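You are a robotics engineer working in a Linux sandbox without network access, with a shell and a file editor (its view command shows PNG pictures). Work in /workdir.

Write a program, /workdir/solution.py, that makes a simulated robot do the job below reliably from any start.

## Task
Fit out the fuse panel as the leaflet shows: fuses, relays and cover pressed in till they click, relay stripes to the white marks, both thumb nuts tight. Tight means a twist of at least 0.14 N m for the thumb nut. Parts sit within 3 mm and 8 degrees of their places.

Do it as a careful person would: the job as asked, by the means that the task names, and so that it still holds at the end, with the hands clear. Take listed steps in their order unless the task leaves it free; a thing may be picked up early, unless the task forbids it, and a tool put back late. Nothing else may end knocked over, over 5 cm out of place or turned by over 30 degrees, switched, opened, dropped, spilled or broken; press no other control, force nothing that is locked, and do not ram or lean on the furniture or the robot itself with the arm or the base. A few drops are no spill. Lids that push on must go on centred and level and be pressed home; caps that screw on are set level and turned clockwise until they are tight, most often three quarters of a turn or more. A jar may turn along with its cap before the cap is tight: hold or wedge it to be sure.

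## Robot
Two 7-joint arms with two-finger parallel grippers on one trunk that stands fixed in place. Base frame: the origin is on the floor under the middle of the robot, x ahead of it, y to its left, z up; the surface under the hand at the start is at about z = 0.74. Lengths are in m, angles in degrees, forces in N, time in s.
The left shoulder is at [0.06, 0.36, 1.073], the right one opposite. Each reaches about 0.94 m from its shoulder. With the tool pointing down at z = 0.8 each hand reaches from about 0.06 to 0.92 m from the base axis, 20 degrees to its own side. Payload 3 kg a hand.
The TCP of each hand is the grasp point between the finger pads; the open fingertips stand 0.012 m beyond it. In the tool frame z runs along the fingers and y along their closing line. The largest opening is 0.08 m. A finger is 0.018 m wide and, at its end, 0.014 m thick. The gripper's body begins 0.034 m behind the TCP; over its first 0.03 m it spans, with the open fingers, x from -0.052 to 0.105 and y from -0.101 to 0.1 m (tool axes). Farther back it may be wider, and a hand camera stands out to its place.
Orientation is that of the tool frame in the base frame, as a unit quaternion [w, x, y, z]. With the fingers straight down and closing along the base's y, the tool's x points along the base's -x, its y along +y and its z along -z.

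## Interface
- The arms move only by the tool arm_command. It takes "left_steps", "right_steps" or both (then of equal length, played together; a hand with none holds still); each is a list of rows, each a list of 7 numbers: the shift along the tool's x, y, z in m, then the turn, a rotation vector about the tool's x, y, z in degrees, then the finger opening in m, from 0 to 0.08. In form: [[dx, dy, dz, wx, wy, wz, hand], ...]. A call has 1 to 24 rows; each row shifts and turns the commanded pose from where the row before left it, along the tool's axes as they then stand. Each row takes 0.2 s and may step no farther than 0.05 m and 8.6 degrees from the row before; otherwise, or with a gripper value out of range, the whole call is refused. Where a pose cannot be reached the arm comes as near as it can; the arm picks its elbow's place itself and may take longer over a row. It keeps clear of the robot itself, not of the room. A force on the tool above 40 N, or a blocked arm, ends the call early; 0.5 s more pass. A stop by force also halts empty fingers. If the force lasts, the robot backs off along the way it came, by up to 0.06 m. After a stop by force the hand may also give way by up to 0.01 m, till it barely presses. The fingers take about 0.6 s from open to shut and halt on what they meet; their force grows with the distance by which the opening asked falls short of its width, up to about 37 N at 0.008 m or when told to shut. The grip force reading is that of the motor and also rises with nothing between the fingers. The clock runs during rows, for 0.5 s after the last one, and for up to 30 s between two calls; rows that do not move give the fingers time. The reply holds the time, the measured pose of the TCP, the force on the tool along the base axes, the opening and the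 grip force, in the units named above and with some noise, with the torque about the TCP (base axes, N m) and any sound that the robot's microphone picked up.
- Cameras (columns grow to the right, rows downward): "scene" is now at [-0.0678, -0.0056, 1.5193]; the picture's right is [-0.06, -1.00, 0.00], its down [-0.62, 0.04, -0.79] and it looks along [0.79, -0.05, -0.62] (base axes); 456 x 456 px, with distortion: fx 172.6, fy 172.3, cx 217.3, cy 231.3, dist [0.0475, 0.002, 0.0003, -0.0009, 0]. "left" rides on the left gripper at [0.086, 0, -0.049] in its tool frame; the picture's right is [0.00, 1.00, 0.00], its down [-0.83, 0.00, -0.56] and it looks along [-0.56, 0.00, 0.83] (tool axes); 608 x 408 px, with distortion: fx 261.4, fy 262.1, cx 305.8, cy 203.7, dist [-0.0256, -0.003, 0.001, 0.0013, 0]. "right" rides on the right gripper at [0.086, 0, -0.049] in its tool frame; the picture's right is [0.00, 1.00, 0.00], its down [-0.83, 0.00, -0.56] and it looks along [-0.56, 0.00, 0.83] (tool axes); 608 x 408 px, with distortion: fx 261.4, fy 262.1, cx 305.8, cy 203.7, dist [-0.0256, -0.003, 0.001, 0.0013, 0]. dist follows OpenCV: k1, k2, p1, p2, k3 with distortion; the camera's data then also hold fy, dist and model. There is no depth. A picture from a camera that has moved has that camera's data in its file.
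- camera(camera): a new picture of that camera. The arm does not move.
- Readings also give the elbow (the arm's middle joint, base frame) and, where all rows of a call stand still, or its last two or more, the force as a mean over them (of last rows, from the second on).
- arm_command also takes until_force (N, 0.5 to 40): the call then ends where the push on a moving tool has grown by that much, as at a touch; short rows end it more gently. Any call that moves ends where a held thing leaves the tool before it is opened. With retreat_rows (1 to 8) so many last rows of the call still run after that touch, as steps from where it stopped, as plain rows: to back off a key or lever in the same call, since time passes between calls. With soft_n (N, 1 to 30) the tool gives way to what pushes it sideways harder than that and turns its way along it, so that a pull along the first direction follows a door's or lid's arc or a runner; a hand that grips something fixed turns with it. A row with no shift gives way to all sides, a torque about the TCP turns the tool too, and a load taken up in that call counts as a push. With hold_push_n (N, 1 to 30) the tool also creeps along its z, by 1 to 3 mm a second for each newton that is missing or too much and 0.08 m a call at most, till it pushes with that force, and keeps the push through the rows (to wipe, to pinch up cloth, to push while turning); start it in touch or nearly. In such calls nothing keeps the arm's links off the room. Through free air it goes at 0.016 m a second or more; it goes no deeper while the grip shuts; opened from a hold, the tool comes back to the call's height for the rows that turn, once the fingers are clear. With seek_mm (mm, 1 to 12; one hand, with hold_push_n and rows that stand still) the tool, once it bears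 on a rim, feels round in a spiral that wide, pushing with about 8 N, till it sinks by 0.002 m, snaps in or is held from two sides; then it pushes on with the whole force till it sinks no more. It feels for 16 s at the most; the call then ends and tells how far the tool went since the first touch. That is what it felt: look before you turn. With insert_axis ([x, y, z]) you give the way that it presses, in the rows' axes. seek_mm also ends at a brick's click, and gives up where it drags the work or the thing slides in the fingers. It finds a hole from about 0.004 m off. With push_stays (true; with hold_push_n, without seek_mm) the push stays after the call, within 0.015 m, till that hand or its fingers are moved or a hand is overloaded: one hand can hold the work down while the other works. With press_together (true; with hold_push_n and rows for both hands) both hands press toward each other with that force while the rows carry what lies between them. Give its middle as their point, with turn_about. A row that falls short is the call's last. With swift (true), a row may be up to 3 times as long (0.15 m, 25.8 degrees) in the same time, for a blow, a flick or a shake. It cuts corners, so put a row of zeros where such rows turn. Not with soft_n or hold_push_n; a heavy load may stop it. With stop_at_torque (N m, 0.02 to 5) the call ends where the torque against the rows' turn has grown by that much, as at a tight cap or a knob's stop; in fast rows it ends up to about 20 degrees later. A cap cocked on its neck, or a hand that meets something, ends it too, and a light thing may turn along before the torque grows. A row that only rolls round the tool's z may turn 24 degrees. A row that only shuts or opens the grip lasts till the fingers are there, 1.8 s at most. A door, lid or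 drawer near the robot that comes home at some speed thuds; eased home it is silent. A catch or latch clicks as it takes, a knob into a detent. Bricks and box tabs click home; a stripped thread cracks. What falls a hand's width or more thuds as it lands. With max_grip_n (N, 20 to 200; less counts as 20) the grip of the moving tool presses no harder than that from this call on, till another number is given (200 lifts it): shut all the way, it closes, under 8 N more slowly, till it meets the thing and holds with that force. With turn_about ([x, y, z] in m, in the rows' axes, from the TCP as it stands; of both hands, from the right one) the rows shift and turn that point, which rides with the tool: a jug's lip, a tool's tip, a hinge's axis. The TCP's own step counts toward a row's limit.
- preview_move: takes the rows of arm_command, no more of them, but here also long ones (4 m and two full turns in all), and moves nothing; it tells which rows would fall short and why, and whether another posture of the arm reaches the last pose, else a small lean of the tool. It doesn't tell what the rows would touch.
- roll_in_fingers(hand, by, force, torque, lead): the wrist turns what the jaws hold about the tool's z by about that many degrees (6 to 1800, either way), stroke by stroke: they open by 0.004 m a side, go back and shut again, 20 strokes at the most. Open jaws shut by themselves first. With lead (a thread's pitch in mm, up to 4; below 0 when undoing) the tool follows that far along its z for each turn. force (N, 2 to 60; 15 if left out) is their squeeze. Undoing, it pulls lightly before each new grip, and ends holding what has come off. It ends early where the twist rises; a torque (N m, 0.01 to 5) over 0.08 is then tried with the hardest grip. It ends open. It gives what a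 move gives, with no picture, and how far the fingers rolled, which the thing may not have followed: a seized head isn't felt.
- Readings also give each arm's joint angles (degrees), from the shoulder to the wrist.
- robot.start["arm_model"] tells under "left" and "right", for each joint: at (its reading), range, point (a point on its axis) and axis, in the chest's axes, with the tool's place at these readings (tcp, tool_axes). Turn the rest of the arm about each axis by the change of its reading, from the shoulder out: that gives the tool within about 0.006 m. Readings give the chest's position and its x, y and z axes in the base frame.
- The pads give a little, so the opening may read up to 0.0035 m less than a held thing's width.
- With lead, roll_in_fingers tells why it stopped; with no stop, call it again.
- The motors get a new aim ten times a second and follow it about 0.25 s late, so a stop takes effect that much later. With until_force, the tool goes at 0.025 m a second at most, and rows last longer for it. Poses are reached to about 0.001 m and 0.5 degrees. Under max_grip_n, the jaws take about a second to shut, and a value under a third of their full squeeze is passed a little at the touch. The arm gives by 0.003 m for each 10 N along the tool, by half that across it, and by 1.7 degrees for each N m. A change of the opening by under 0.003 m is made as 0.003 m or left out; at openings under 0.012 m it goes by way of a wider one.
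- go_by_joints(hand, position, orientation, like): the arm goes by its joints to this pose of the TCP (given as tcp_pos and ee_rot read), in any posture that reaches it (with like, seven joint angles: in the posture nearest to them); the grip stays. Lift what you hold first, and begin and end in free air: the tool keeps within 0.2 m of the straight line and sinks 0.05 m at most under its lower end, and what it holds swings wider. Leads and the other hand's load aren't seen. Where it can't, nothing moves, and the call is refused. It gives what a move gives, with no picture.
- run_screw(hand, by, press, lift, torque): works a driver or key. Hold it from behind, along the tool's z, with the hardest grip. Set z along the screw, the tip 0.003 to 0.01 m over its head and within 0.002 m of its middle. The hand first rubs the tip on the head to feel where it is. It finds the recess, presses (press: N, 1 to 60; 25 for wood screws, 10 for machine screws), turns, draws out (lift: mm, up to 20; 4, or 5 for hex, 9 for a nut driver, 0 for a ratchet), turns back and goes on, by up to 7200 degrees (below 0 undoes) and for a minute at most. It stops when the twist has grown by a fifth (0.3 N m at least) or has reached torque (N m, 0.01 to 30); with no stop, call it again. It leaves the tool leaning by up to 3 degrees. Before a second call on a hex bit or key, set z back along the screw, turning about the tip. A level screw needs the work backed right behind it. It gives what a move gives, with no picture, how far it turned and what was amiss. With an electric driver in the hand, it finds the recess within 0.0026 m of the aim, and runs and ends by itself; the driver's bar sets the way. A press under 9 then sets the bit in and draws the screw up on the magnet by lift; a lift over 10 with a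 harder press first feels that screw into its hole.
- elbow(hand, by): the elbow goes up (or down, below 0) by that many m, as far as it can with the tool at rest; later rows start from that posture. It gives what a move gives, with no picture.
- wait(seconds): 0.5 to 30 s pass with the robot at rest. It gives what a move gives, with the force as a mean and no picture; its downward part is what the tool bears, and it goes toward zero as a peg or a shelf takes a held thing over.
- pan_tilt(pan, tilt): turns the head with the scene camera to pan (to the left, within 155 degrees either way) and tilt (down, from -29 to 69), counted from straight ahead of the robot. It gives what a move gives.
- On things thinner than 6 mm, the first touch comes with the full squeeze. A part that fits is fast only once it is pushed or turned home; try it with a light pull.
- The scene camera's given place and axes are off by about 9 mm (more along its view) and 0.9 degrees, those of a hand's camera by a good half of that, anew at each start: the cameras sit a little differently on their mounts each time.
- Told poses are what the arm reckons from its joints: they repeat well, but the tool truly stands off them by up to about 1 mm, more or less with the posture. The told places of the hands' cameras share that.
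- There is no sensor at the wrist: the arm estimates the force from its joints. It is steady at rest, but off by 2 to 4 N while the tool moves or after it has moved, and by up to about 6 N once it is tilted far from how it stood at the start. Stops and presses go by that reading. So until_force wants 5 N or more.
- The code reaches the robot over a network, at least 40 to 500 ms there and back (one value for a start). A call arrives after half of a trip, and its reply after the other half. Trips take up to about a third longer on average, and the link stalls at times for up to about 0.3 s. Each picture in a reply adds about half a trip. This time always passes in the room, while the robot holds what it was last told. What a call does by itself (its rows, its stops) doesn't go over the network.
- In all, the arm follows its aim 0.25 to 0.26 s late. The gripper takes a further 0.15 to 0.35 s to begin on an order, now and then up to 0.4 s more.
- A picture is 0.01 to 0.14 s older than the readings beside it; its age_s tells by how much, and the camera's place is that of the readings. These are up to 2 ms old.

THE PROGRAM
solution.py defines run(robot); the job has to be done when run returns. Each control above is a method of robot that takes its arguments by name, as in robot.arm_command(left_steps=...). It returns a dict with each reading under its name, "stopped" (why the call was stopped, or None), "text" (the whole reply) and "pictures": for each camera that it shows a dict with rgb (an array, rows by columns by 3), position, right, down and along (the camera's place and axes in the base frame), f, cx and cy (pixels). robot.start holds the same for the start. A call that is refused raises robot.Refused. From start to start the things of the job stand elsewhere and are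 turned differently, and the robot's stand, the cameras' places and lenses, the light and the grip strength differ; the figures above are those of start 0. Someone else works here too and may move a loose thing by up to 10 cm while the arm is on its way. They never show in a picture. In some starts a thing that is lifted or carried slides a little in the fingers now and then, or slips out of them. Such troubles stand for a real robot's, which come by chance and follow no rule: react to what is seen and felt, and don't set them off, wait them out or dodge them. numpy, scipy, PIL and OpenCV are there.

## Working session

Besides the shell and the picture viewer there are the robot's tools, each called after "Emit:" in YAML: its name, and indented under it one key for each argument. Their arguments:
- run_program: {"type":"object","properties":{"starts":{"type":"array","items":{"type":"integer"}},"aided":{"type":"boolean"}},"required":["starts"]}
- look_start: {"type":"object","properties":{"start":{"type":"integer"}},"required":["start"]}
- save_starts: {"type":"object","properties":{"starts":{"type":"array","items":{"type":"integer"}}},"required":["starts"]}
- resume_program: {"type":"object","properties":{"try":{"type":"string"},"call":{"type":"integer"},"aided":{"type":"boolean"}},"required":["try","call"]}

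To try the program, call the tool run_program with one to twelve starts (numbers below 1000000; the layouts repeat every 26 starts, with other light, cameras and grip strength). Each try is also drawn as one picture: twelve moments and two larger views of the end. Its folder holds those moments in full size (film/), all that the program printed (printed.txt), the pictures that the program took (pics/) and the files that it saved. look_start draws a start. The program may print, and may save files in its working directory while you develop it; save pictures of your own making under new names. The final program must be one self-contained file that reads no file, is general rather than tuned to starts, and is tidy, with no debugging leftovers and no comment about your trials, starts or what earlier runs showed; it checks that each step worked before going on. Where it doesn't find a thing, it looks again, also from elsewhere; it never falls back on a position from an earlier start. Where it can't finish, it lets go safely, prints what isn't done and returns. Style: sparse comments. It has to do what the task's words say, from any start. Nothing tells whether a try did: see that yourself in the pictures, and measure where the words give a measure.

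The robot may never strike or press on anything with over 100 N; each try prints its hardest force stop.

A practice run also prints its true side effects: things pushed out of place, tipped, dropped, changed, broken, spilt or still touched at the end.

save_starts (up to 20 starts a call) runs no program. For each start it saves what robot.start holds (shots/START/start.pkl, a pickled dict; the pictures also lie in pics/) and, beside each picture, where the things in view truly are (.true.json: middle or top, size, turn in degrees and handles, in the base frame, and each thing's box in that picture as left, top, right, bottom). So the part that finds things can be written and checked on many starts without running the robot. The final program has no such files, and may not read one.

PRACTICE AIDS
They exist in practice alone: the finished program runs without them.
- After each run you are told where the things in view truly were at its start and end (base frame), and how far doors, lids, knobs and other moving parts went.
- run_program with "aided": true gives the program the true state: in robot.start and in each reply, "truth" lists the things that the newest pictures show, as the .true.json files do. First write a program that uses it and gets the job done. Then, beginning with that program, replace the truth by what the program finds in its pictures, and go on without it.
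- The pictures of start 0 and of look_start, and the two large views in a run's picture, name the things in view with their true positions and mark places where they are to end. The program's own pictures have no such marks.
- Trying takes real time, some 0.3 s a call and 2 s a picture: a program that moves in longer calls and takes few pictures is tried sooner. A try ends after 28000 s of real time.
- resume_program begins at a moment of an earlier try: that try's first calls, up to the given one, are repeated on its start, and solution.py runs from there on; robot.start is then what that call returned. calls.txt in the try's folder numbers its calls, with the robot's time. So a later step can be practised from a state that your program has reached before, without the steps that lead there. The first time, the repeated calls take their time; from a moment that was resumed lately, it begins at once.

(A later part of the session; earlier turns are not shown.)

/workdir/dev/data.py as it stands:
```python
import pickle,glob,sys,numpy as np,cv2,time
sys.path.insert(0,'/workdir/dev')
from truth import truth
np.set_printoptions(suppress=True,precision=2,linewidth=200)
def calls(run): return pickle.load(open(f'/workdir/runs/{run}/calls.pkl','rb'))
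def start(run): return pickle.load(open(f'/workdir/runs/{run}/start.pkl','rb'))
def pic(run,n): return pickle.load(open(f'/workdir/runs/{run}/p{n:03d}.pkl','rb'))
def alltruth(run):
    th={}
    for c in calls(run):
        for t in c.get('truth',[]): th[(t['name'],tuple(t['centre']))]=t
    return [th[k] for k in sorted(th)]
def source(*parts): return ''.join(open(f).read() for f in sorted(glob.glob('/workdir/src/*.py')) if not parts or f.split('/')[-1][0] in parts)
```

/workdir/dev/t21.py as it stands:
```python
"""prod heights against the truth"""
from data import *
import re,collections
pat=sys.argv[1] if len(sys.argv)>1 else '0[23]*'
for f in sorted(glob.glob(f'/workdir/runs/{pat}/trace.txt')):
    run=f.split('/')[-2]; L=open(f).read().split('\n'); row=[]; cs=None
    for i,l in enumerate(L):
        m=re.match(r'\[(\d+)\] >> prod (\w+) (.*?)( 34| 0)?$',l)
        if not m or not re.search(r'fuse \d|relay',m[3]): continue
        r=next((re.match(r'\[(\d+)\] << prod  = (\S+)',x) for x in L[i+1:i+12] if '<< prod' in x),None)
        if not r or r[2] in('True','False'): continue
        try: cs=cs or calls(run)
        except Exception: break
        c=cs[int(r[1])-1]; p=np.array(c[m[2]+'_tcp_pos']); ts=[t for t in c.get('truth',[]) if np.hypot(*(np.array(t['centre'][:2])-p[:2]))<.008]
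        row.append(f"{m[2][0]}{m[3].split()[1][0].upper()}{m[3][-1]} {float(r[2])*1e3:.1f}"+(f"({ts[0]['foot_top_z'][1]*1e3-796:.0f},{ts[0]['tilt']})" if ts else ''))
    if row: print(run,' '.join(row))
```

```bash
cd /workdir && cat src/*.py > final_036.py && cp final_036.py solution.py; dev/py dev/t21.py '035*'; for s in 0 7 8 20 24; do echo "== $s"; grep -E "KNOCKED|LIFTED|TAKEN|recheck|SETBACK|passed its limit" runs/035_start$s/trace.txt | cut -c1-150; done
```

```text
035_start0 lR1 -0.2(0,0) rR4 1.0(0,0) lF1 0.2(0,0) lF2 0.1(0,0) rF7 1.2(0,0) rF8 -11.2 lR1 -0.1(0,0) rR4 1.3(0,0) lF1 -0.1(-1,0) lF2 0.2(0,0) rF7 1.3(0,0) rF8 1.2(-1,0) lR1 -0.1(0,0) rR4 1.1(0,0) lF1 0.0(-1,0) lF2 0.0(0,0) rF7 -10.3 rF8 1.0(-1,0) lR1 -0.2(0,0) rR4 1.2(0,0) lF1 -0.1(-1,0) lF2 -0.3(-1,0) rF7 1.4(0,0) rF8 1.1(-1,0)
035_start20 lR1 0.0(0,0) rR4 0.5(0,0) lF1 0.4(0,0) lF2 0.6(0,0) rF7 0.1(-1,0) rF8 -10.9 lR1 0.3(0,0) rR4 0.4(0,0) lF1 0.4(0,0) lF2 0.5(0,0) rF7 0.4(-1,0) rF8 0.3(0,0) lR1 0.3(0,0) rR4 0.4(0,0) lF1 0.5(0,0) lF2 0.2(0,0) rF7 -10.3 rF8 0.4(-1,0) lR1 0.3(0,0) rR4 0.4(0,0) lF1 0.4(0,0) lF2 0.3(-1,0) rF7 0.7(0,0) rF8 0.3(-1,0)
035_start24 lR1 0.3(0,0) rR4 0.2(0,0) lF1 0.3(0,0) lF2 0.3(0,0) rF7 0.4(0,0) rF8 -11.3 lR1 0.2(0,0) rR4 0.0(0,0) lF1 0.1(0,0) lF2 0.0(-1,0) rF7 0.4(0,0) rF8 0.7(0,0) lR1 0.1(0,0) rR4 0.1(0,0) lF1 0.2(-1,0) lF2 0.3(0,0) rF7 -11.5 rF8 0.3(0,0) lR1 0.2(0,0) rR4 0.3(0,0) lF1 0.1(-1,0) lF2 0.3(0,0) rF7 0.2(0,0) rF8 0.1(-1,0)
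035_start7 lR1 0.0(0,0) rR4 0.2(0,0) lF1 0.3(0,0) lF2 0.3(0,0) rF7 0.3(0,0) rF8 0.4(-1,0) lR1 0.2(0,0) rR4 0.1(0,0) lF1 0.5(0,0) lF2 0.3(0,0) rF7 0.2(-1,0) rF8 -11.2 lR1 0.1(0,0) rR4 0.2(0,0) lF1 0.1(0,0) lF2 0.2(0,0) rF7 0.1(-1,0) rF8 0.1(0,0) lR1 0.1(0,0) rR4 0.2(0,0) lF1 0.0(-1,0) lF2 0.1(0,0) rF7 0.2(-1,0) rF8 0.4(0,0)
035_start8 lR1 0.7(0,0) rR4 -0.1(0,0) lF1 0.9(-1,0) lF2 1.0(0,0) rF7 -0.3(0,0) rF8 -0.1(0,0) lR1 0.8(0,0) rR4 -0.3(0,0) lF1 0.8(0,0) lF2 0.7(-1,0) rF7 -0.3(-1,0) rF8 -11.0 lR1 1.0(0,0) rR4 -0.2(0,0) lF1 0.8(-1,0) lF2 0.5(-1,0) rF7 -0.5 rF8 -0.4(0,0)
== 0
[328] >> recheck 
[340] !! LIFTED green fuse 1
[349] !! KNOCKED red fuse 7
[360] !! TAKEN OUT yellow fuse 8
[399] << recheck  = False
[474] >> recheck 
[514] << recheck  = True
[545] >> recheck 
[554] !! LIFTED brown relay 4
[563] !! KNOCKED yellow fuse 2
[575] !! TAKEN OUT red fuse 7
[616] << recheck  = False
[725] >> recheck 
[764] << recheck  = True
== 7
[320] >> recheck 
[328] !! LIFTED black relay 1
[338] !! KNOCKED green fuse 1
[345] !! LIFTED yellow fuse 2
[354] !! KNOCKED yellow fuse 8
[394] << recheck  = True
[411]   arm_co r 6 0.0 {'until_force': 7} t 723.6 [0.6655, -0.1166, 0.7818] F [-0.3, 0.3, 0.4] Mz -0.06 w 0.0192 q [21, 42, 1, 102, -2, 36, 23]  stopp
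[425] >> recheck 
[436] !! LIFTED green fuse 1
[445] !! KNOCKED red fuse 7
[456] !! TAKEN OUT yellow fuse 8
[495] << recheck  = False
[507] !! SETBACK in pick <yellow fuse m1.20 [793.8, -21.9, 748.3] z[-0.85, -0.49, 0.19] x[-0.24, 0.03, -0.97] w0.0> G(s1.7 right T([787.9, -23.5, 760.
[559] !! SETBACK in pick <yellow fuse m0.72 [466.0, 63.2, 750.4] z[-0.82, 0.58, 0.03] x[-0.26, -0.32, -0.91] w0.0> G(s2.0 left T([457.6, 69.0, 754.0] 
[594] !! SETBACK in pick <yellow fuse m1.16 [468.5, 70.4, 744.2] z[-0.84, 0.54, -0.0] x[0.0, -0.0, -1.0] w0.0> G(s1.5 left T([461.4, 75.0, 753.7] yaw-
[616] !! SETBACK in pick <yellow fuse m1.39 [468.9, 71.5, 744.4] z[-0.85, 0.53, -0.0] x[0.0, -0.0, -1.0] w0.0> G(s3.5 right T([468.9, 71.5, 753.7] yaw
[636] !! SETBACK in pick <yellow fuse m1.35 [468.9, 71.4, 744.5] z[-0.85, 0.52, 0.0] x[-0.0, -0.0, -1.0] w0.0> G(s2.3 left T([479.1, 65.2, 755.0] yaw-
[710] >> recheck 
[749] << recheck  = True
[774] >> recheck 
[813] << recheck  = True
== 8
[315] >> recheck 
[323] !! LIFTED black relay 1
[333] !! KNOCKED green fuse 1
[340] !! LIFTED yellow fuse 2
[349] !! KNOCKED yellow fuse 8
[389] << recheck  = True
[420] >> recheck 
[431] !! LIFTED green fuse 1
[440] !! KNOCKED red fuse 7
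[451] !! TAKEN OUT yellow fuse 8
[490] << recheck  = False
[563] >> recheck 
[602] << recheck  = True
== 20
[383] >> recheck 
[395] !! LIFTED green fuse 1
[404] !! KNOCKED red fuse 7
[415] !! TAKEN OUT yellow fuse 8
[454] << recheck  = False
[502] >> recheck 
[542] << recheck  = True
[573] >> recheck 
[582] !! LIFTED brown relay 4
[591] !! KNOCKED yellow fuse 2
[603] !! TAKEN OUT red fuse 7
[644] << recheck  = False
[753] >> recheck 
[792] << recheck  = True
== 24
[371] >> recheck 
[383] !! LIFTED green fuse 1
[392] !! KNOCKED red fuse 7
[403] !! TAKEN OUT yellow fuse 8
[442] << recheck  = False
[522] !! SETBACK in hand_over right : the other hand missed it
[610] >> recheck 
[650] << recheck  = True
[681] >> recheck 
[690] !! LIFTED brown relay 4
[699] !! KNOCKED yellow fuse 2
[711] !! TAKEN OUT red fuse 7
[752] << recheck  = False
[831] !! SETBACK in pick <red fuse m1.06 [501.0, 2.0, 749.7] z[-0.98, -0.18, -0.02] x[0.09, -0.37, -0.92] w0.0> G(s2.1 right T([490.4, 0.2, 753.8] yaw
[851] !! SETBACK in pick <red fuse m0.97 [503.2, 5.2, 748.4] z[-0.99, -0.13, -0.03] x[0.07, -0.32, -0.95] w0.0> G(s2.8 left T([502.9, 5.2, 753.9] yaw-
[873] !! SETBACK in pick <red fuse m1.03 [503.6, 8.7, 744.1] z[-0.99, -0.12, -0.0] x[0.0, 0.0, -1.0] w0.0> G(s1.5 right T([495.2, 7.7, 753.6] yaw7 til
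[960] >> recheck 
[999] << recheck  = True
```

```bash
cd /workdir && cmp solution.py final_036.py && awk 'length>120' solution.py | wc -l; python3 -m pyflakes solution.py; grep -n "open(\|truth\|_LOG\|pickle\|print(" solution.py; python3 -c "import solution" && rm -rf src_036 && cp -r src src_036; df -h /workdir | tail -1; du -sh runs
```

```text
0
2041:    print('Not done: ' + ', '.join(seat.name for seat in job.todo) if job.todo else 'The panel is fitted out.')
/dev/vda        252G   14G   68G  17% /
12G	runs
python3.13: No module named pyflakes
```

Emit:
run_program:
  starts: [130,131,132,133,134,135,136,163,138]

```text
start 130: the program ran to its end; ended at 1941 s after 1213 calls; force stops 0; side effects: none; picture: runs/036_start130/film.png
truly, at the start (base frame, m): copper link middle [0.556, -0.226, 0.755], turned 7.0 degrees; green fuse middle [0.492, 0.102, 0.744], turned -103.0 degrees; yellow fuse middle [0.795, 0.011, 0.749], turned -16.0 degrees; orange fuse middle [0.525, 0.2, 0.744], turned -134.0 degrees; yellow fuse middle [0.45, -0.047, 0.744], turned -106.0 degrees; blue fuse middle [0.464, 0.201, 0.744], turned 6.0 degrees; green fuse middle [0.53, -0.112, 0.744], turned 139.0 degrees; red fuse middle [0.491, 0.023, 0.744], turned 84.0 degrees; yellow fuse middle [0.552, 0.069, 0.744], turned 139.0 degrees; black relay middle [0.796, -0.27, 0.753], turned -111.0 degrees; blue relay middle [0.814, -0.154, 0.753], turned 15.0 degrees; black relay middle [0.674, -0.44, 0.753], turned 157.0 degrees; brown relay middle [0.879, -0.38, 0.753], turned -90.0 degrees; thumb nut middle [0.533, -0.365, 0.746], turned -87.0 degrees; thumb nut middle [0.768, -0.4, 0.746], turned 92.0 degrees; fuse cover middle [0.668, 0.388, 0.76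], turned -3.0 degrees
truly, at the end (base frame, m): copper link middle [0.666, -0.168, 0.77], turned 89.0 degrees; green fuse middle [0.631, -0.058, 0.779], turned -90.0 degrees; yellow fuse middle [0.631, -0.102, 0.779], turned 90.0 degrees; orange fuse middle [0.631, 0.008, 0.779], turned 90.0 degrees; yellow fuse middle [0.631, -0.014, 0.779], turned -90.0 degrees; blue fuse middle [0.631, -0.036, 0.779], turned 90.0 degrees; green fuse middle [0.631, 0.052, 0.779], turned -90.0 degrees; red fuse middle [0.631, -0.08, 0.779], turned 90.0 degrees; yellow fuse middle [0.631, 0.03, 0.779], turned 90.0 degrees; black relay middle [0.708, -0.047, 0.778], turned -90.0 degrees; blue relay middle [0.708, 0.003, 0.778], turned -90.0 degrees; black relay middle [0.708, 0.053, 0.778], turned -90.0 degrees; brown relay middle [0.708, -0.097, 0.778], turned -90.0 degrees; thumb nut middle [0.639, -0.167, 0.778], turned 56.0 degrees; thumb nut middle [0.691, -0.167, 0.778], turned -157.0 degrees; fuse cover middle [0.63, -0.025, 0.781], turned -90.0 degrees
The panel is fitted out.

start 131: the program ran to its end; ended at 1814 s after 1060 calls; force stops 0; side effects: none; picture: runs/036_start131/film.png
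truly, at the start (base frame, m): copper link middle [0.643, -0.185, 0.755], turned 4.0 degrees; green fuse middle [0.59, -0.004, 0.744], turned 97.0 degrees; yellow fuse middle [0.903, 0.247, 0.744], turned -16.0 degrees; orange fuse middle [0.743, 0.276, 0.763], turned 94.0 degrees; yellow fuse middle [0.6, 0.448, 0.744], turned -74.0 degrees; blue fuse middle [0.482, 0.074, 0.744], turned 0.0 degrees; green fuse middle [0.541, 0.342, 0.744], turned -127.0 degrees; red fuse middle [0.75, 0.209, 0.746], turned 166.0 degrees; yellow fuse middle [0.585, 0.054, 0.744], turned -174.0 degrees; black relay middle [0.82, 0.064, 0.761], turned -40.0 degrees; blue relay middle [0.472, -0.318, 0.753], turned 35.0 degrees; black relay middle [0.575, -0.313, 0.753], turned -140.0 degrees; brown relay middle [0.828, -0.116, 0.753], turned -82.0 degrees; thumb nut middle [0.546, -0.007, 0.746], turned 9.0 degrees; thumb nut middle [0.719, -0.122, 0.746], turned 13.0 degrees; fuse cover middle [0.823, 0.418, 0.76], turned -72.0 degrees
truly, at the end (base frame, m): copper link middle [0.716, -0.067, 0.77], turned -91.0 degrees; green fuse middle [0.68, 0.042, 0.778], turned 90.0 degrees; yellow fuse middle [0.681, -0.002, 0.778], turned 90.0 degrees; orange fuse middle [0.681, 0.108, 0.779], turned 90.0 degrees; yellow fuse middle [0.681, 0.13, 0.779], turned 90.0 degrees; blue fuse middle [0.681, 0.064, 0.779], turned 90.0 degrees; green fuse middle [0.681, 0.152, 0.779], turned 90.0 degrees; red fuse middle [0.681, 0.02, 0.779], turned 90.0 degrees; yellow fuse middle [0.681, 0.086, 0.779], turned 90.0 degrees; black relay middle [0.758, 0.053, 0.778], turned -90.0 degrees; blue relay middle [0.758, 0.103, 0.778], turned -90.0 degrees; black relay middle [0.758, 0.153, 0.778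], turned -90.0 degrees; brown relay middle [0.758, 0.003, 0.778], turned -90.0 degrees; thumb nut middle [0.741, -0.067, 0.778], turned 121.0 degrees; thumb nut middle [0.689, -0.067, 0.778], turned 135.0 degrees; fuse cover middle [0.68, 0.075, 0.781], turned -90.0 degrees
The panel is fitted out.

start 132: the program ran to its end; ended at 2886 s after 1385 calls; force stops 1, the hardest at 51 N; side effects: none; picture: runs/036_start132/film.png
truly, at the start (base frame, m): copper link middle [0.584, -0.275, 0.755], turned 2.0 degrees; green fuse middle [0.426, 0.223, 0.744], turned 34.0 degrees; yellow fuse middle [0.759, 0.058, 0.748], turned 68.0 degrees; orange fuse middle [0.755, 0.267, 0.744], turned -53.0 degrees; yellow fuse middle [0.832, 0.253, 0.744], turned -2.0 degrees; blue fuse middle [0.599, 0.161, 0.747], turned 99.0 degrees; green fuse middle [0.756, 0.113, 0.744], turned 97.0 degrees; red fuse middle [0.5, 0.102, 0.744], turned -155.0 degrees; yellow fuse middle [0.497, 0.19, 0.744], turned -51.0 degrees; black relay middle [0.51, -0.172, 0.753], turned -68.0 degrees; blue relay middle [0.676, -0.422, 0.753], turned -81.0 degrees; black relay middle [0.785, -0.049, 0.759], turned -8.0 degrees; brown relay middle [0.512, 0.015, 0.753], turned -5.0 degrees; thumb nut middle [0.436, -0.309, 0.746], turned 34.0 degrees; thumb nut middle [0.47, -0.062, 0.746], turned -56.0 degrees; fuse cover middle [0.932, 0.332, 0.76], turned 163.0 degrees
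truly, at the end (base frame, m): copper link middle [0.666, -0.117, 0.77], turned -90.0 degrees; green fuse middle [0.631, 0.102, 0.778], turned 90.0 degrees; yellow fuse middle [0.631, -0.052, 0.779], turned 90.0 degrees; orange fuse middle [0.631, 0.058, 0.779], turned 90.0 degrees; yellow fuse middle [0.631, 0.036, 0.779], turned -90.0 degrees; blue fuse middle [0.631, 0.014, 0.779], turned -90.0 degrees; green fuse middle [0.631, -0.008, 0.779], turned -90.0 degrees; red fuse middle [0.631, -0.03, 0.779], turned 90.0 degrees; yellow fuse middle [0.631, 0.08, 0.778], turned 90.0 degrees; black relay middle [0.708, 0.103, 0.778], turned -90.0 degrees; blue relay middle [0.708, 0.053, 0.778], turned -90.0 degrees; black relay middle [0.708, 0.003, 0.778], turned -90.0 degrees; brown relay middle [0.708, -0.047, 0.778], turned -90.0 degrees; thumb nut middle [0.691, -0.117, 0.778], turned 161.0 degrees; thumb nut middle [0.639, -0.117, 0.778], turned 41.0 degrees; fuse cover middle [0.63, 0.025, 0.781], turned 90.0 degrees
The panel is fitted out.

start 133: the program ran to its end; ended at 2222 s after 1182 calls; force stops 0; side effects: none; picture: runs/036_start133/film.png
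truly, at the start (base frame, m): copper link middle [0.6, -0.242, 0.755], turned 1.0 degrees; green fuse middle [0.738, 0.211, 0.744], turned -70.0 degrees; yellow fuse middle [0.509, 0.191, 0.744], turned -31.0 degrees; orange fuse middle [0.573, 0.299, 0.745], turned 180.0 degrees; yellow fuse middle [0.721, 0.477, 0.744], turned 81.0 degrees; blue fuse middle [0.484, 0.04, 0.744], turned -120.0 degrees; green fuse middle [0.562, 0.006, 0.744], turned 45.0 degrees; red fuse middle [0.658, 0.16, 0.744], turned -131.0 degrees; yellow fuse middle [0.519, 0.268, 0.744], turned -128.0 degrees; black relay middle [0.758, -0.022, 0.753], turned -13.0 degrees; blue relay middle [0.526, -0.065, 0.753], turned 176.0 degrees; black relay middle [0.416, -0.195, 0.753], turned -13.0 degrees; brown relay middle [0.452, -0.088, 0.753], turned -136.0 degrees; thumb nut middle [0.786, -0.201, 0.746], turned -168.0 degrees; thumb nut middle [0.496, -0.256, 0.746], turned -63.0 degrees; fuse cover middle [0.811, 0.295, 0.76], turned -95.0 degrees
truly, at the end (base frame, m): copper link middle [0.665, -0.116, 0.77], turned -91.0 degrees; green fuse middle [0.631, -0.008, 0.779], turned 90.0 degrees; yellow fuse middle [0.631, 0.036, 0.779], turned 90.0 degrees; orange fuse middle [0.631, 0.058, 0.779], turned 90.0 degrees; yellow fuse middle [0.631, 0.08, 0.779], turned 90.0 degrees; blue fuse middle [0.631, 0.014, 0.779], turned -90.0 degrees; green fuse middle [0.631, 0.102, 0.779], turned -90.0 degrees; red fuse middle [0.631, -0.03, 0.779], turned -90.0 degrees; yellow fuse middle [0.631, -0.052, 0.779], turned 90.0 degrees; black relay middle [0.708, 0.003, 0.778], turned -90.0 degrees; blue relay middle [0.708, 0.053, 0.778], turned -90.0 degrees; black relay middle [0.708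, 0.103, 0.778], turned -90.0 degrees; brown relay middle [0.708, -0.047, 0.778], turned -90.0 degrees; thumb nut middle [0.639, -0.117, 0.778], turned -15.0 degrees; thumb nut middle [0.691, -0.117, 0.778], turned 71.0 degrees; fuse cover middle [0.63, 0.025, 0.781], turned -90.0 degrees
The panel is fitted out.

start 134: the program ran to its end; ended at 2264 s after 1206 calls; force stops 0; side effects: none; picture: runs/036_start134/film.png
truly, at the start (base frame, m): copper link middle [0.553, -0.372, 0.755], turned 23.0 degrees; green fuse middle [0.856, 0.156, 0.744], turned 36.0 degrees; yellow fuse middle [0.674, 0.075, 0.744], turned 70.0 degrees; orange fuse middle [0.535, 0.219, 0.744], turned 135.0 degrees; yellow fuse middle [0.83, -0.042, 0.744], turned -180.0 degrees; blue fuse middle [0.555, -0.177, 0.744], turned -109.0 degrees; green fuse middle [0.836, 0.05, 0.744], turned -6.0 degrees; red fuse middle [0.541, 0.307, 0.744], turned -174.0 degrees; yellow fuse middle [0.794, -0.002, 0.748], turned 1.0 degrees; black relay middle [0.558, -0.28, 0.753], turned -174.0 degrees; blue relay middle [0.647, -0.411, 0.756], turned -149.0 degrees; black relay middle [0.811, -0.109, 0.753], turned -158.0 degrees; brown relay middle [0.783, -0.491, 0.753], turned -63.0 degrees; thumb nut middle [0.642, -0.268, 0.746], turned 36.0 degrees; thumb nut middle [0.813, -0.312, 0.746], turned -39.0 degrees; fuse cover middle [0.758, 0.203, 0.76], turned -98.0 degrees
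truly, at the end (base frame, m): copper link middle [0.665, -0.217, 0.77], turned -90.0 degrees; green fuse middle [0.631, -0.108, 0.778], turned -90.0 degrees; yellow fuse middle [0.631, -0.064, 0.779], turned -90.0 degrees; orange fuse middle [0.631, -0.042, 0.779], turned 90.0 degrees; yellow fuse middle [0.631, -0.152, 0.778], turned -90.0 degrees; blue fuse middle [0.631, -0.086, 0.779], turned 90.0 degrees; green fuse middle [0.631, 0.002, 0.778], turned 90.0 degrees; red fuse middle [0.631, -0.13, 0.779], turned 90.0 degrees; yellow fuse middle [0.631, -0.02, 0.778], turned 90.0 degrees; black relay middle [0.708, -0.097, 0.778], turned -90.0 degrees; blue relay middle [0.708, -0.047, 0.778], turned -90.0 degrees; black relay middle [0.708, 0.003, 0.778], turned -90.0 degrees; brown relay middle [0.708, -0.147, 0.778], turned -90.0 degrees; thumb nut middle [0.691, -0.217, 0.778], turned 112.0 degrees; thumb nut middle [0.639, -0.217, 0.778], turned 125.0 degrees; fuse cover middle [0.63, -0.075, 0.781], turned -90.0 degrees
The panel is fitted out.

start 135: the program ran to its end; ended at 2141 s after 1131 calls; force stops 0; side effects: none; picture: runs/036_start135/film.png
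truly, at the start (base frame, m): copper link middle [0.544, -0.27, 0.755], turned 38.0 degrees; green fuse middle [0.783, 0.181, 0.744], turned -78.0 degrees; yellow fuse middle [0.832, 0.014, 0.744], turned -4.0 degrees; orange fuse middle [0.547, 0.305, 0.744], turned -131.0 degrees; yellow fuse middle [0.472, 0.188, 0.744], turned -124.0 degrees; blue fuse middle [0.762, 0.105, 0.75], turned 97.0 degrees; green fuse middle [0.492, 0.083, 0.744], turned 101.0 degrees; red fuse middle [0.693, 0.161, 0.745], turned 156.0 degrees; yellow fuse middle [0.557, 0.01, 0.744], turned -52.0 degrees; black relay middle [0.58, -0.481, 0.753], turned -130.0 degrees; blue relay middle [0.819, -0.097, 0.753], turned 25.0 degrees; black relay middle [0.652, -0.425, 0.753], turned -118.0 degrees; brown relay middle [0.487, -0.105, 0.753], turned -83.0 degrees; thumb nut middle [0.829, -0.143, 0.746], turned 88.0 degrees; thumb nut middle [0.848, -0.295, 0.746], turned 9.0 degrees; fuse cover middle [0.866, 0.364, 0.76], turned -140.0 degrees
truly, at the end (base frame, m): copper link middle [0.665, -0.116, 0.77], turned -90.0 degrees; green fuse middle [0.631, 0.102, 0.779], turned 90.0 degrees; yellow fuse middle [0.631, 0.036, 0.778], turned -90.0 degrees; orange fuse middle [0.631, 0.058, 0.778], turned 90.0 degrees; yellow fuse middle [0.631, 0.08, 0.778], turned 90.0 degrees; blue fuse middle [0.631, 0.014, 0.778], turned 90.0 degrees; green fuse middle [0.631, -0.008, 0.778], turned 90.0 degrees; red fuse middle [0.631, -0.03, 0.778], turned -90.0 degrees; yellow fuse middle [0.631, -0.052, 0.779], turned -90.0 degrees; black relay middle [0.708, 0.003, 0.778], turned -90.0 degrees; blue relay middle [0.708, 0.053, 0.778], turned -90.0 degrees; black relay middle [0.708,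 0.103, 0.778], turned -90.0 degrees; brown relay middle [0.708, -0.047, 0.778], turned -90.0 degrees; thumb nut middle [0.691, -0.117, 0.778], turned -85.0 degrees; thumb nut middle [0.639, -0.117, 0.778], turned 176.0 degrees; fuse cover middle [0.63, 0.025, 0.781], turned 90.0 degrees
The panel is fitted out.

start 136: the program ran to its end; ended at 2429 s after 1519 calls; force stops 0; side effects: none; picture: runs/036_start136/film.png
truly, at the start (base frame, m): copper link middle [0.457, -0.141, 0.755], turned 7.0 degrees; green fuse middle [0.547, 0.095, 0.744], turned -103.0 degrees; yellow fuse middle [0.483, 0.098, 0.744], turned 116.0 degrees; orange fuse middle [0.778, 0.123, 0.75], turned 176.0 degrees; yellow fuse middle [0.514, 0.173, 0.744], turned -104.0 degrees; blue fuse middle [0.706, 0.485, 0.744], turned -179.0 degrees; green fuse middle [0.527, 0.296, 0.744], turned 3.0 degrees; red fuse middle [0.421, 0.278, 0.744], turned 99.0 degrees; yellow fuse middle [0.743, 0.253, 0.744], turned -35.0 degrees; black relay middle [0.781, -0.113, 0.753], turned -42.0 degrees; blue relay middle [0.52, -0.256, 0.753], turned 174.0 degrees; black relay middle [0.786, -0.011, 0.759], turned -25.0 degrees; brown relay middle [0.775, -0.381, 0.753], turned -126.0 degrees; thumb nut middle [0.598, -0.133, 0.746], turned 12.0 degrees; thumb nut middle [0.677, -0.447, 0.746], turned -147.0 degrees; fuse cover middle [0.864, 0.351, 0.76], turned -139.0 degrees
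truly, at the end (base frame, m): copper link middle [0.665, -0.066, 0.77], turned -91.0 degrees; green fuse middle [0.631, 0.042, 0.778], turned -90.0 degrees; yellow fuse middle [0.631, 0.086, 0.779], turned 90.0 degrees; orange fuse middle [0.631, 0.108, 0.779], turned -90.0 degrees; yellow fuse middle [0.631, 0.13, 0.779], turned -90.0 degrees; blue fuse middle [0.631, 0.064, 0.778], turned 90.0 degrees; green fuse middle [0.631, 0.152, 0.778], turned 90.0 degrees; red fuse middle [0.631, 0.02, 0.779], turned 90.0 degrees; yellow fuse middle [0.631, -0.002, 0.779], turned -90.0 degrees; black relay middle [0.708, 0.053, 0.778], turned -90.0 degrees; blue relay middle [0.708, 0.103, 0.778], turned -90.0 degrees; black relay middle [0.708, 0.153, 0.778], turned -90.0 degrees; brown relay middle [0.708, 0.003, 0.778], turned -90.0 degrees; thumb nut middle [0.639, -0.067, 0.778], turned 132.0 degrees; thumb nut middle [0.691, -0.067, 0.778], turned -4.0 degrees; fuse cover middle [0.63, 0.075, 0.781], turned -90.0 degrees
The panel is fitted out.

start 163: the program ran to its end; ended at 2436 s after 1294 calls; force stops 0; side effects: none; picture: runs/036_start163/film.png
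truly, at the start (base frame, m): copper link middle [0.577, -0.276, 0.755], turned 3.0 degrees; green fuse middle [0.827, 0.072, 0.744], turned -108.0 degrees; yellow fuse middle [0.751, 0.156, 0.744], turned -2.0 degrees; orange fuse middle [0.656, 0.173, 0.746], turned -78.0 degrees; yellow fuse middle [0.488, 0.224, 0.744], turned 71.0 degrees; blue fuse middle [0.542, 0.038, 0.744], turned -103.0 degrees; green fuse middle [0.424, 0.066, 0.744], turned 110.0 degrees; red fuse middle [0.777, 0.389, 0.744], turned 131.0 degrees; yellow fuse middle [0.788, -0.024, 0.75], turned -5.0 degrees; black relay middle [0.801, -0.152, 0.753], turned -54.0 degrees; blue relay middle [0.846, -0.267, 0.753], turned -132.0 degrees; black relay middle [0.471, -0.072, 0.753], turned -171.0 degrees; brown relay middle [0.702, -0.381, 0.753], turned -94.0 degrees; thumb nut middle [0.541, -0.381, 0.746], turned 30.0 degrees; thumb nut middle [0.504, -0.026, 0.746], turned -172.0 degrees; fuse cover middle [0.93, 0.301, 0.76], turned -169.0 degrees
truly, at the end (base frame, m): copper link middle [0.665, -0.116, 0.77], turned -90.0 degrees; green fuse middle [0.631, -0.008, 0.779], turned -90.0 degrees; yellow fuse middle [0.63, 0.036, 0.779], turned 90.0 degrees; orange fuse middle [0.631, 0.058, 0.778], turned 90.0 degrees; yellow fuse middle [0.631, 0.08, 0.779], turned 90.0 degrees; blue fuse middle [0.631, 0.014, 0.779], turned -90.0 degrees; green fuse middle [0.631, 0.102, 0.778], turned 90.0 degrees; red fuse middle [0.631, -0.03, 0.778], turned 90.0 degrees; yellow fuse middle [0.63, -0.052, 0.778], turned 90.0 degrees; black relay middle [0.708, 0.003, 0.778], turned -90.0 degrees; blue relay middle [0.708, 0.053, 0.778], turned -90.0 degrees; black relay middle [0.708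, 0.103, 0.778], turned -90.0 degrees; brown relay middle [0.708, -0.047, 0.778], turned -90.0 degrees; thumb nut middle [0.639, -0.117, 0.778], turned 176.0 degrees; thumb nut middle [0.691, -0.117, 0.778], turned -74.0 degrees; fuse cover middle [0.63, 0.025, 0.781], turned -90.0 degrees
The panel is fitted out.

start 138: the program ran to its end; ended at 2526 s after 1400 calls; force stops 2, the hardest at 44 N; side effects: none; picture: runs/036_start138/film.png
truly, at the start (base frame, m): copper link middle [0.577, -0.283, 0.755], turned -29.0 degrees; green fuse middle [0.577, 0.402, 0.744], turned 116.0 degrees; yellow fuse middle [0.649, 0.111, 0.744], turned 61.0 degrees; orange fuse middle [0.503, -0.092, 0.744], turned 153.0 degrees; yellow fuse middle [0.778, 0.306, 0.744], turned 101.0 degrees; blue fuse middle [0.534, -0.033, 0.744], turned -66.0 degrees; green fuse middle [0.706, 0.352, 0.744], turned 180.0 degrees; red fuse middle [0.818, 0.11, 0.744], turned 74.0 degrees; yellow fuse middle [0.534, 0.106, 0.744], turned 144.0 degrees; black relay middle [0.494, -0.401, 0.753], turned -142.0 degrees; blue relay middle [0.506, -0.165, 0.753], turned -1.0 degrees; black relay middle [0.813, -0.242, 0.753], turned 153.0 degrees; brown relay middle [0.657, -0.544, 0.753], turned 107.0 degrees; thumb nut middle [0.75, -0.431, 0.746], turned -83.0 degrees; thumb nut middle [0.804, -0.193, 0.746], turned 67.0 degrees; fuse cover middle [0.87, 0.197, 0.76], turned -2.0 degrees
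truly, at the end (base frame, m): copper link middle [0.665, -0.166, 0.77], turned -90.0 degrees; green fuse middle [0.631, -0.058, 0.779], turned 90.0 degrees; yellow fuse middle [0.631, -0.102, 0.778], turned 90.0 degrees; orange fuse middle [0.631, 0.008, 0.779], turned -90.0 degrees; yellow fuse middle [0.631, -0.014, 0.778], turned 90.0 degrees; blue fuse middle [0.631, -0.036, 0.779], turned -90.0 degrees; green fuse middle [0.631, 0.052, 0.779], turned 90.0 degrees; red fuse middle [0.631, -0.08, 0.778], turned -90.0 degrees; yellow fuse middle [0.631, 0.03, 0.779], turned 90.0 degrees; black relay middle [0.708, 0.053, 0.778], turned -90.0 degrees; blue relay middle [0.708, 0.003, 0.778], turned -90.0 degrees; black relay middle [0.708, -0.047, 0.778], turned -90.0 degrees; brown relay middle [0.708, -0.097, 0.778], turned -90.0 degrees; thumb nut middle [0.691, -0.167, 0.778], turned 108.0 degrees; thumb nut middle [0.639, -0.167, 0.778], turned -110.0 degrees; fuse cover middle [0.63, -0.025, 0.781], turned -90.0 degrees
The panel is fitted out.
```

```bash
cd /workdir && cmp solution.py final_036.py; for s in 130 131 132 133 134 135 136 163 138; do cmp runs/036_start$s/solution.py final_036.py; cat runs/036_start$s/printed.txt; done
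```

```text
The panel is fitted out.
The panel is fitted out.
The panel is fitted out.
The panel is fitted out.
The panel is fitted out.
The panel is fitted out.
The panel is fitted out.
The panel is fitted out.
The panel is fitted out.
```

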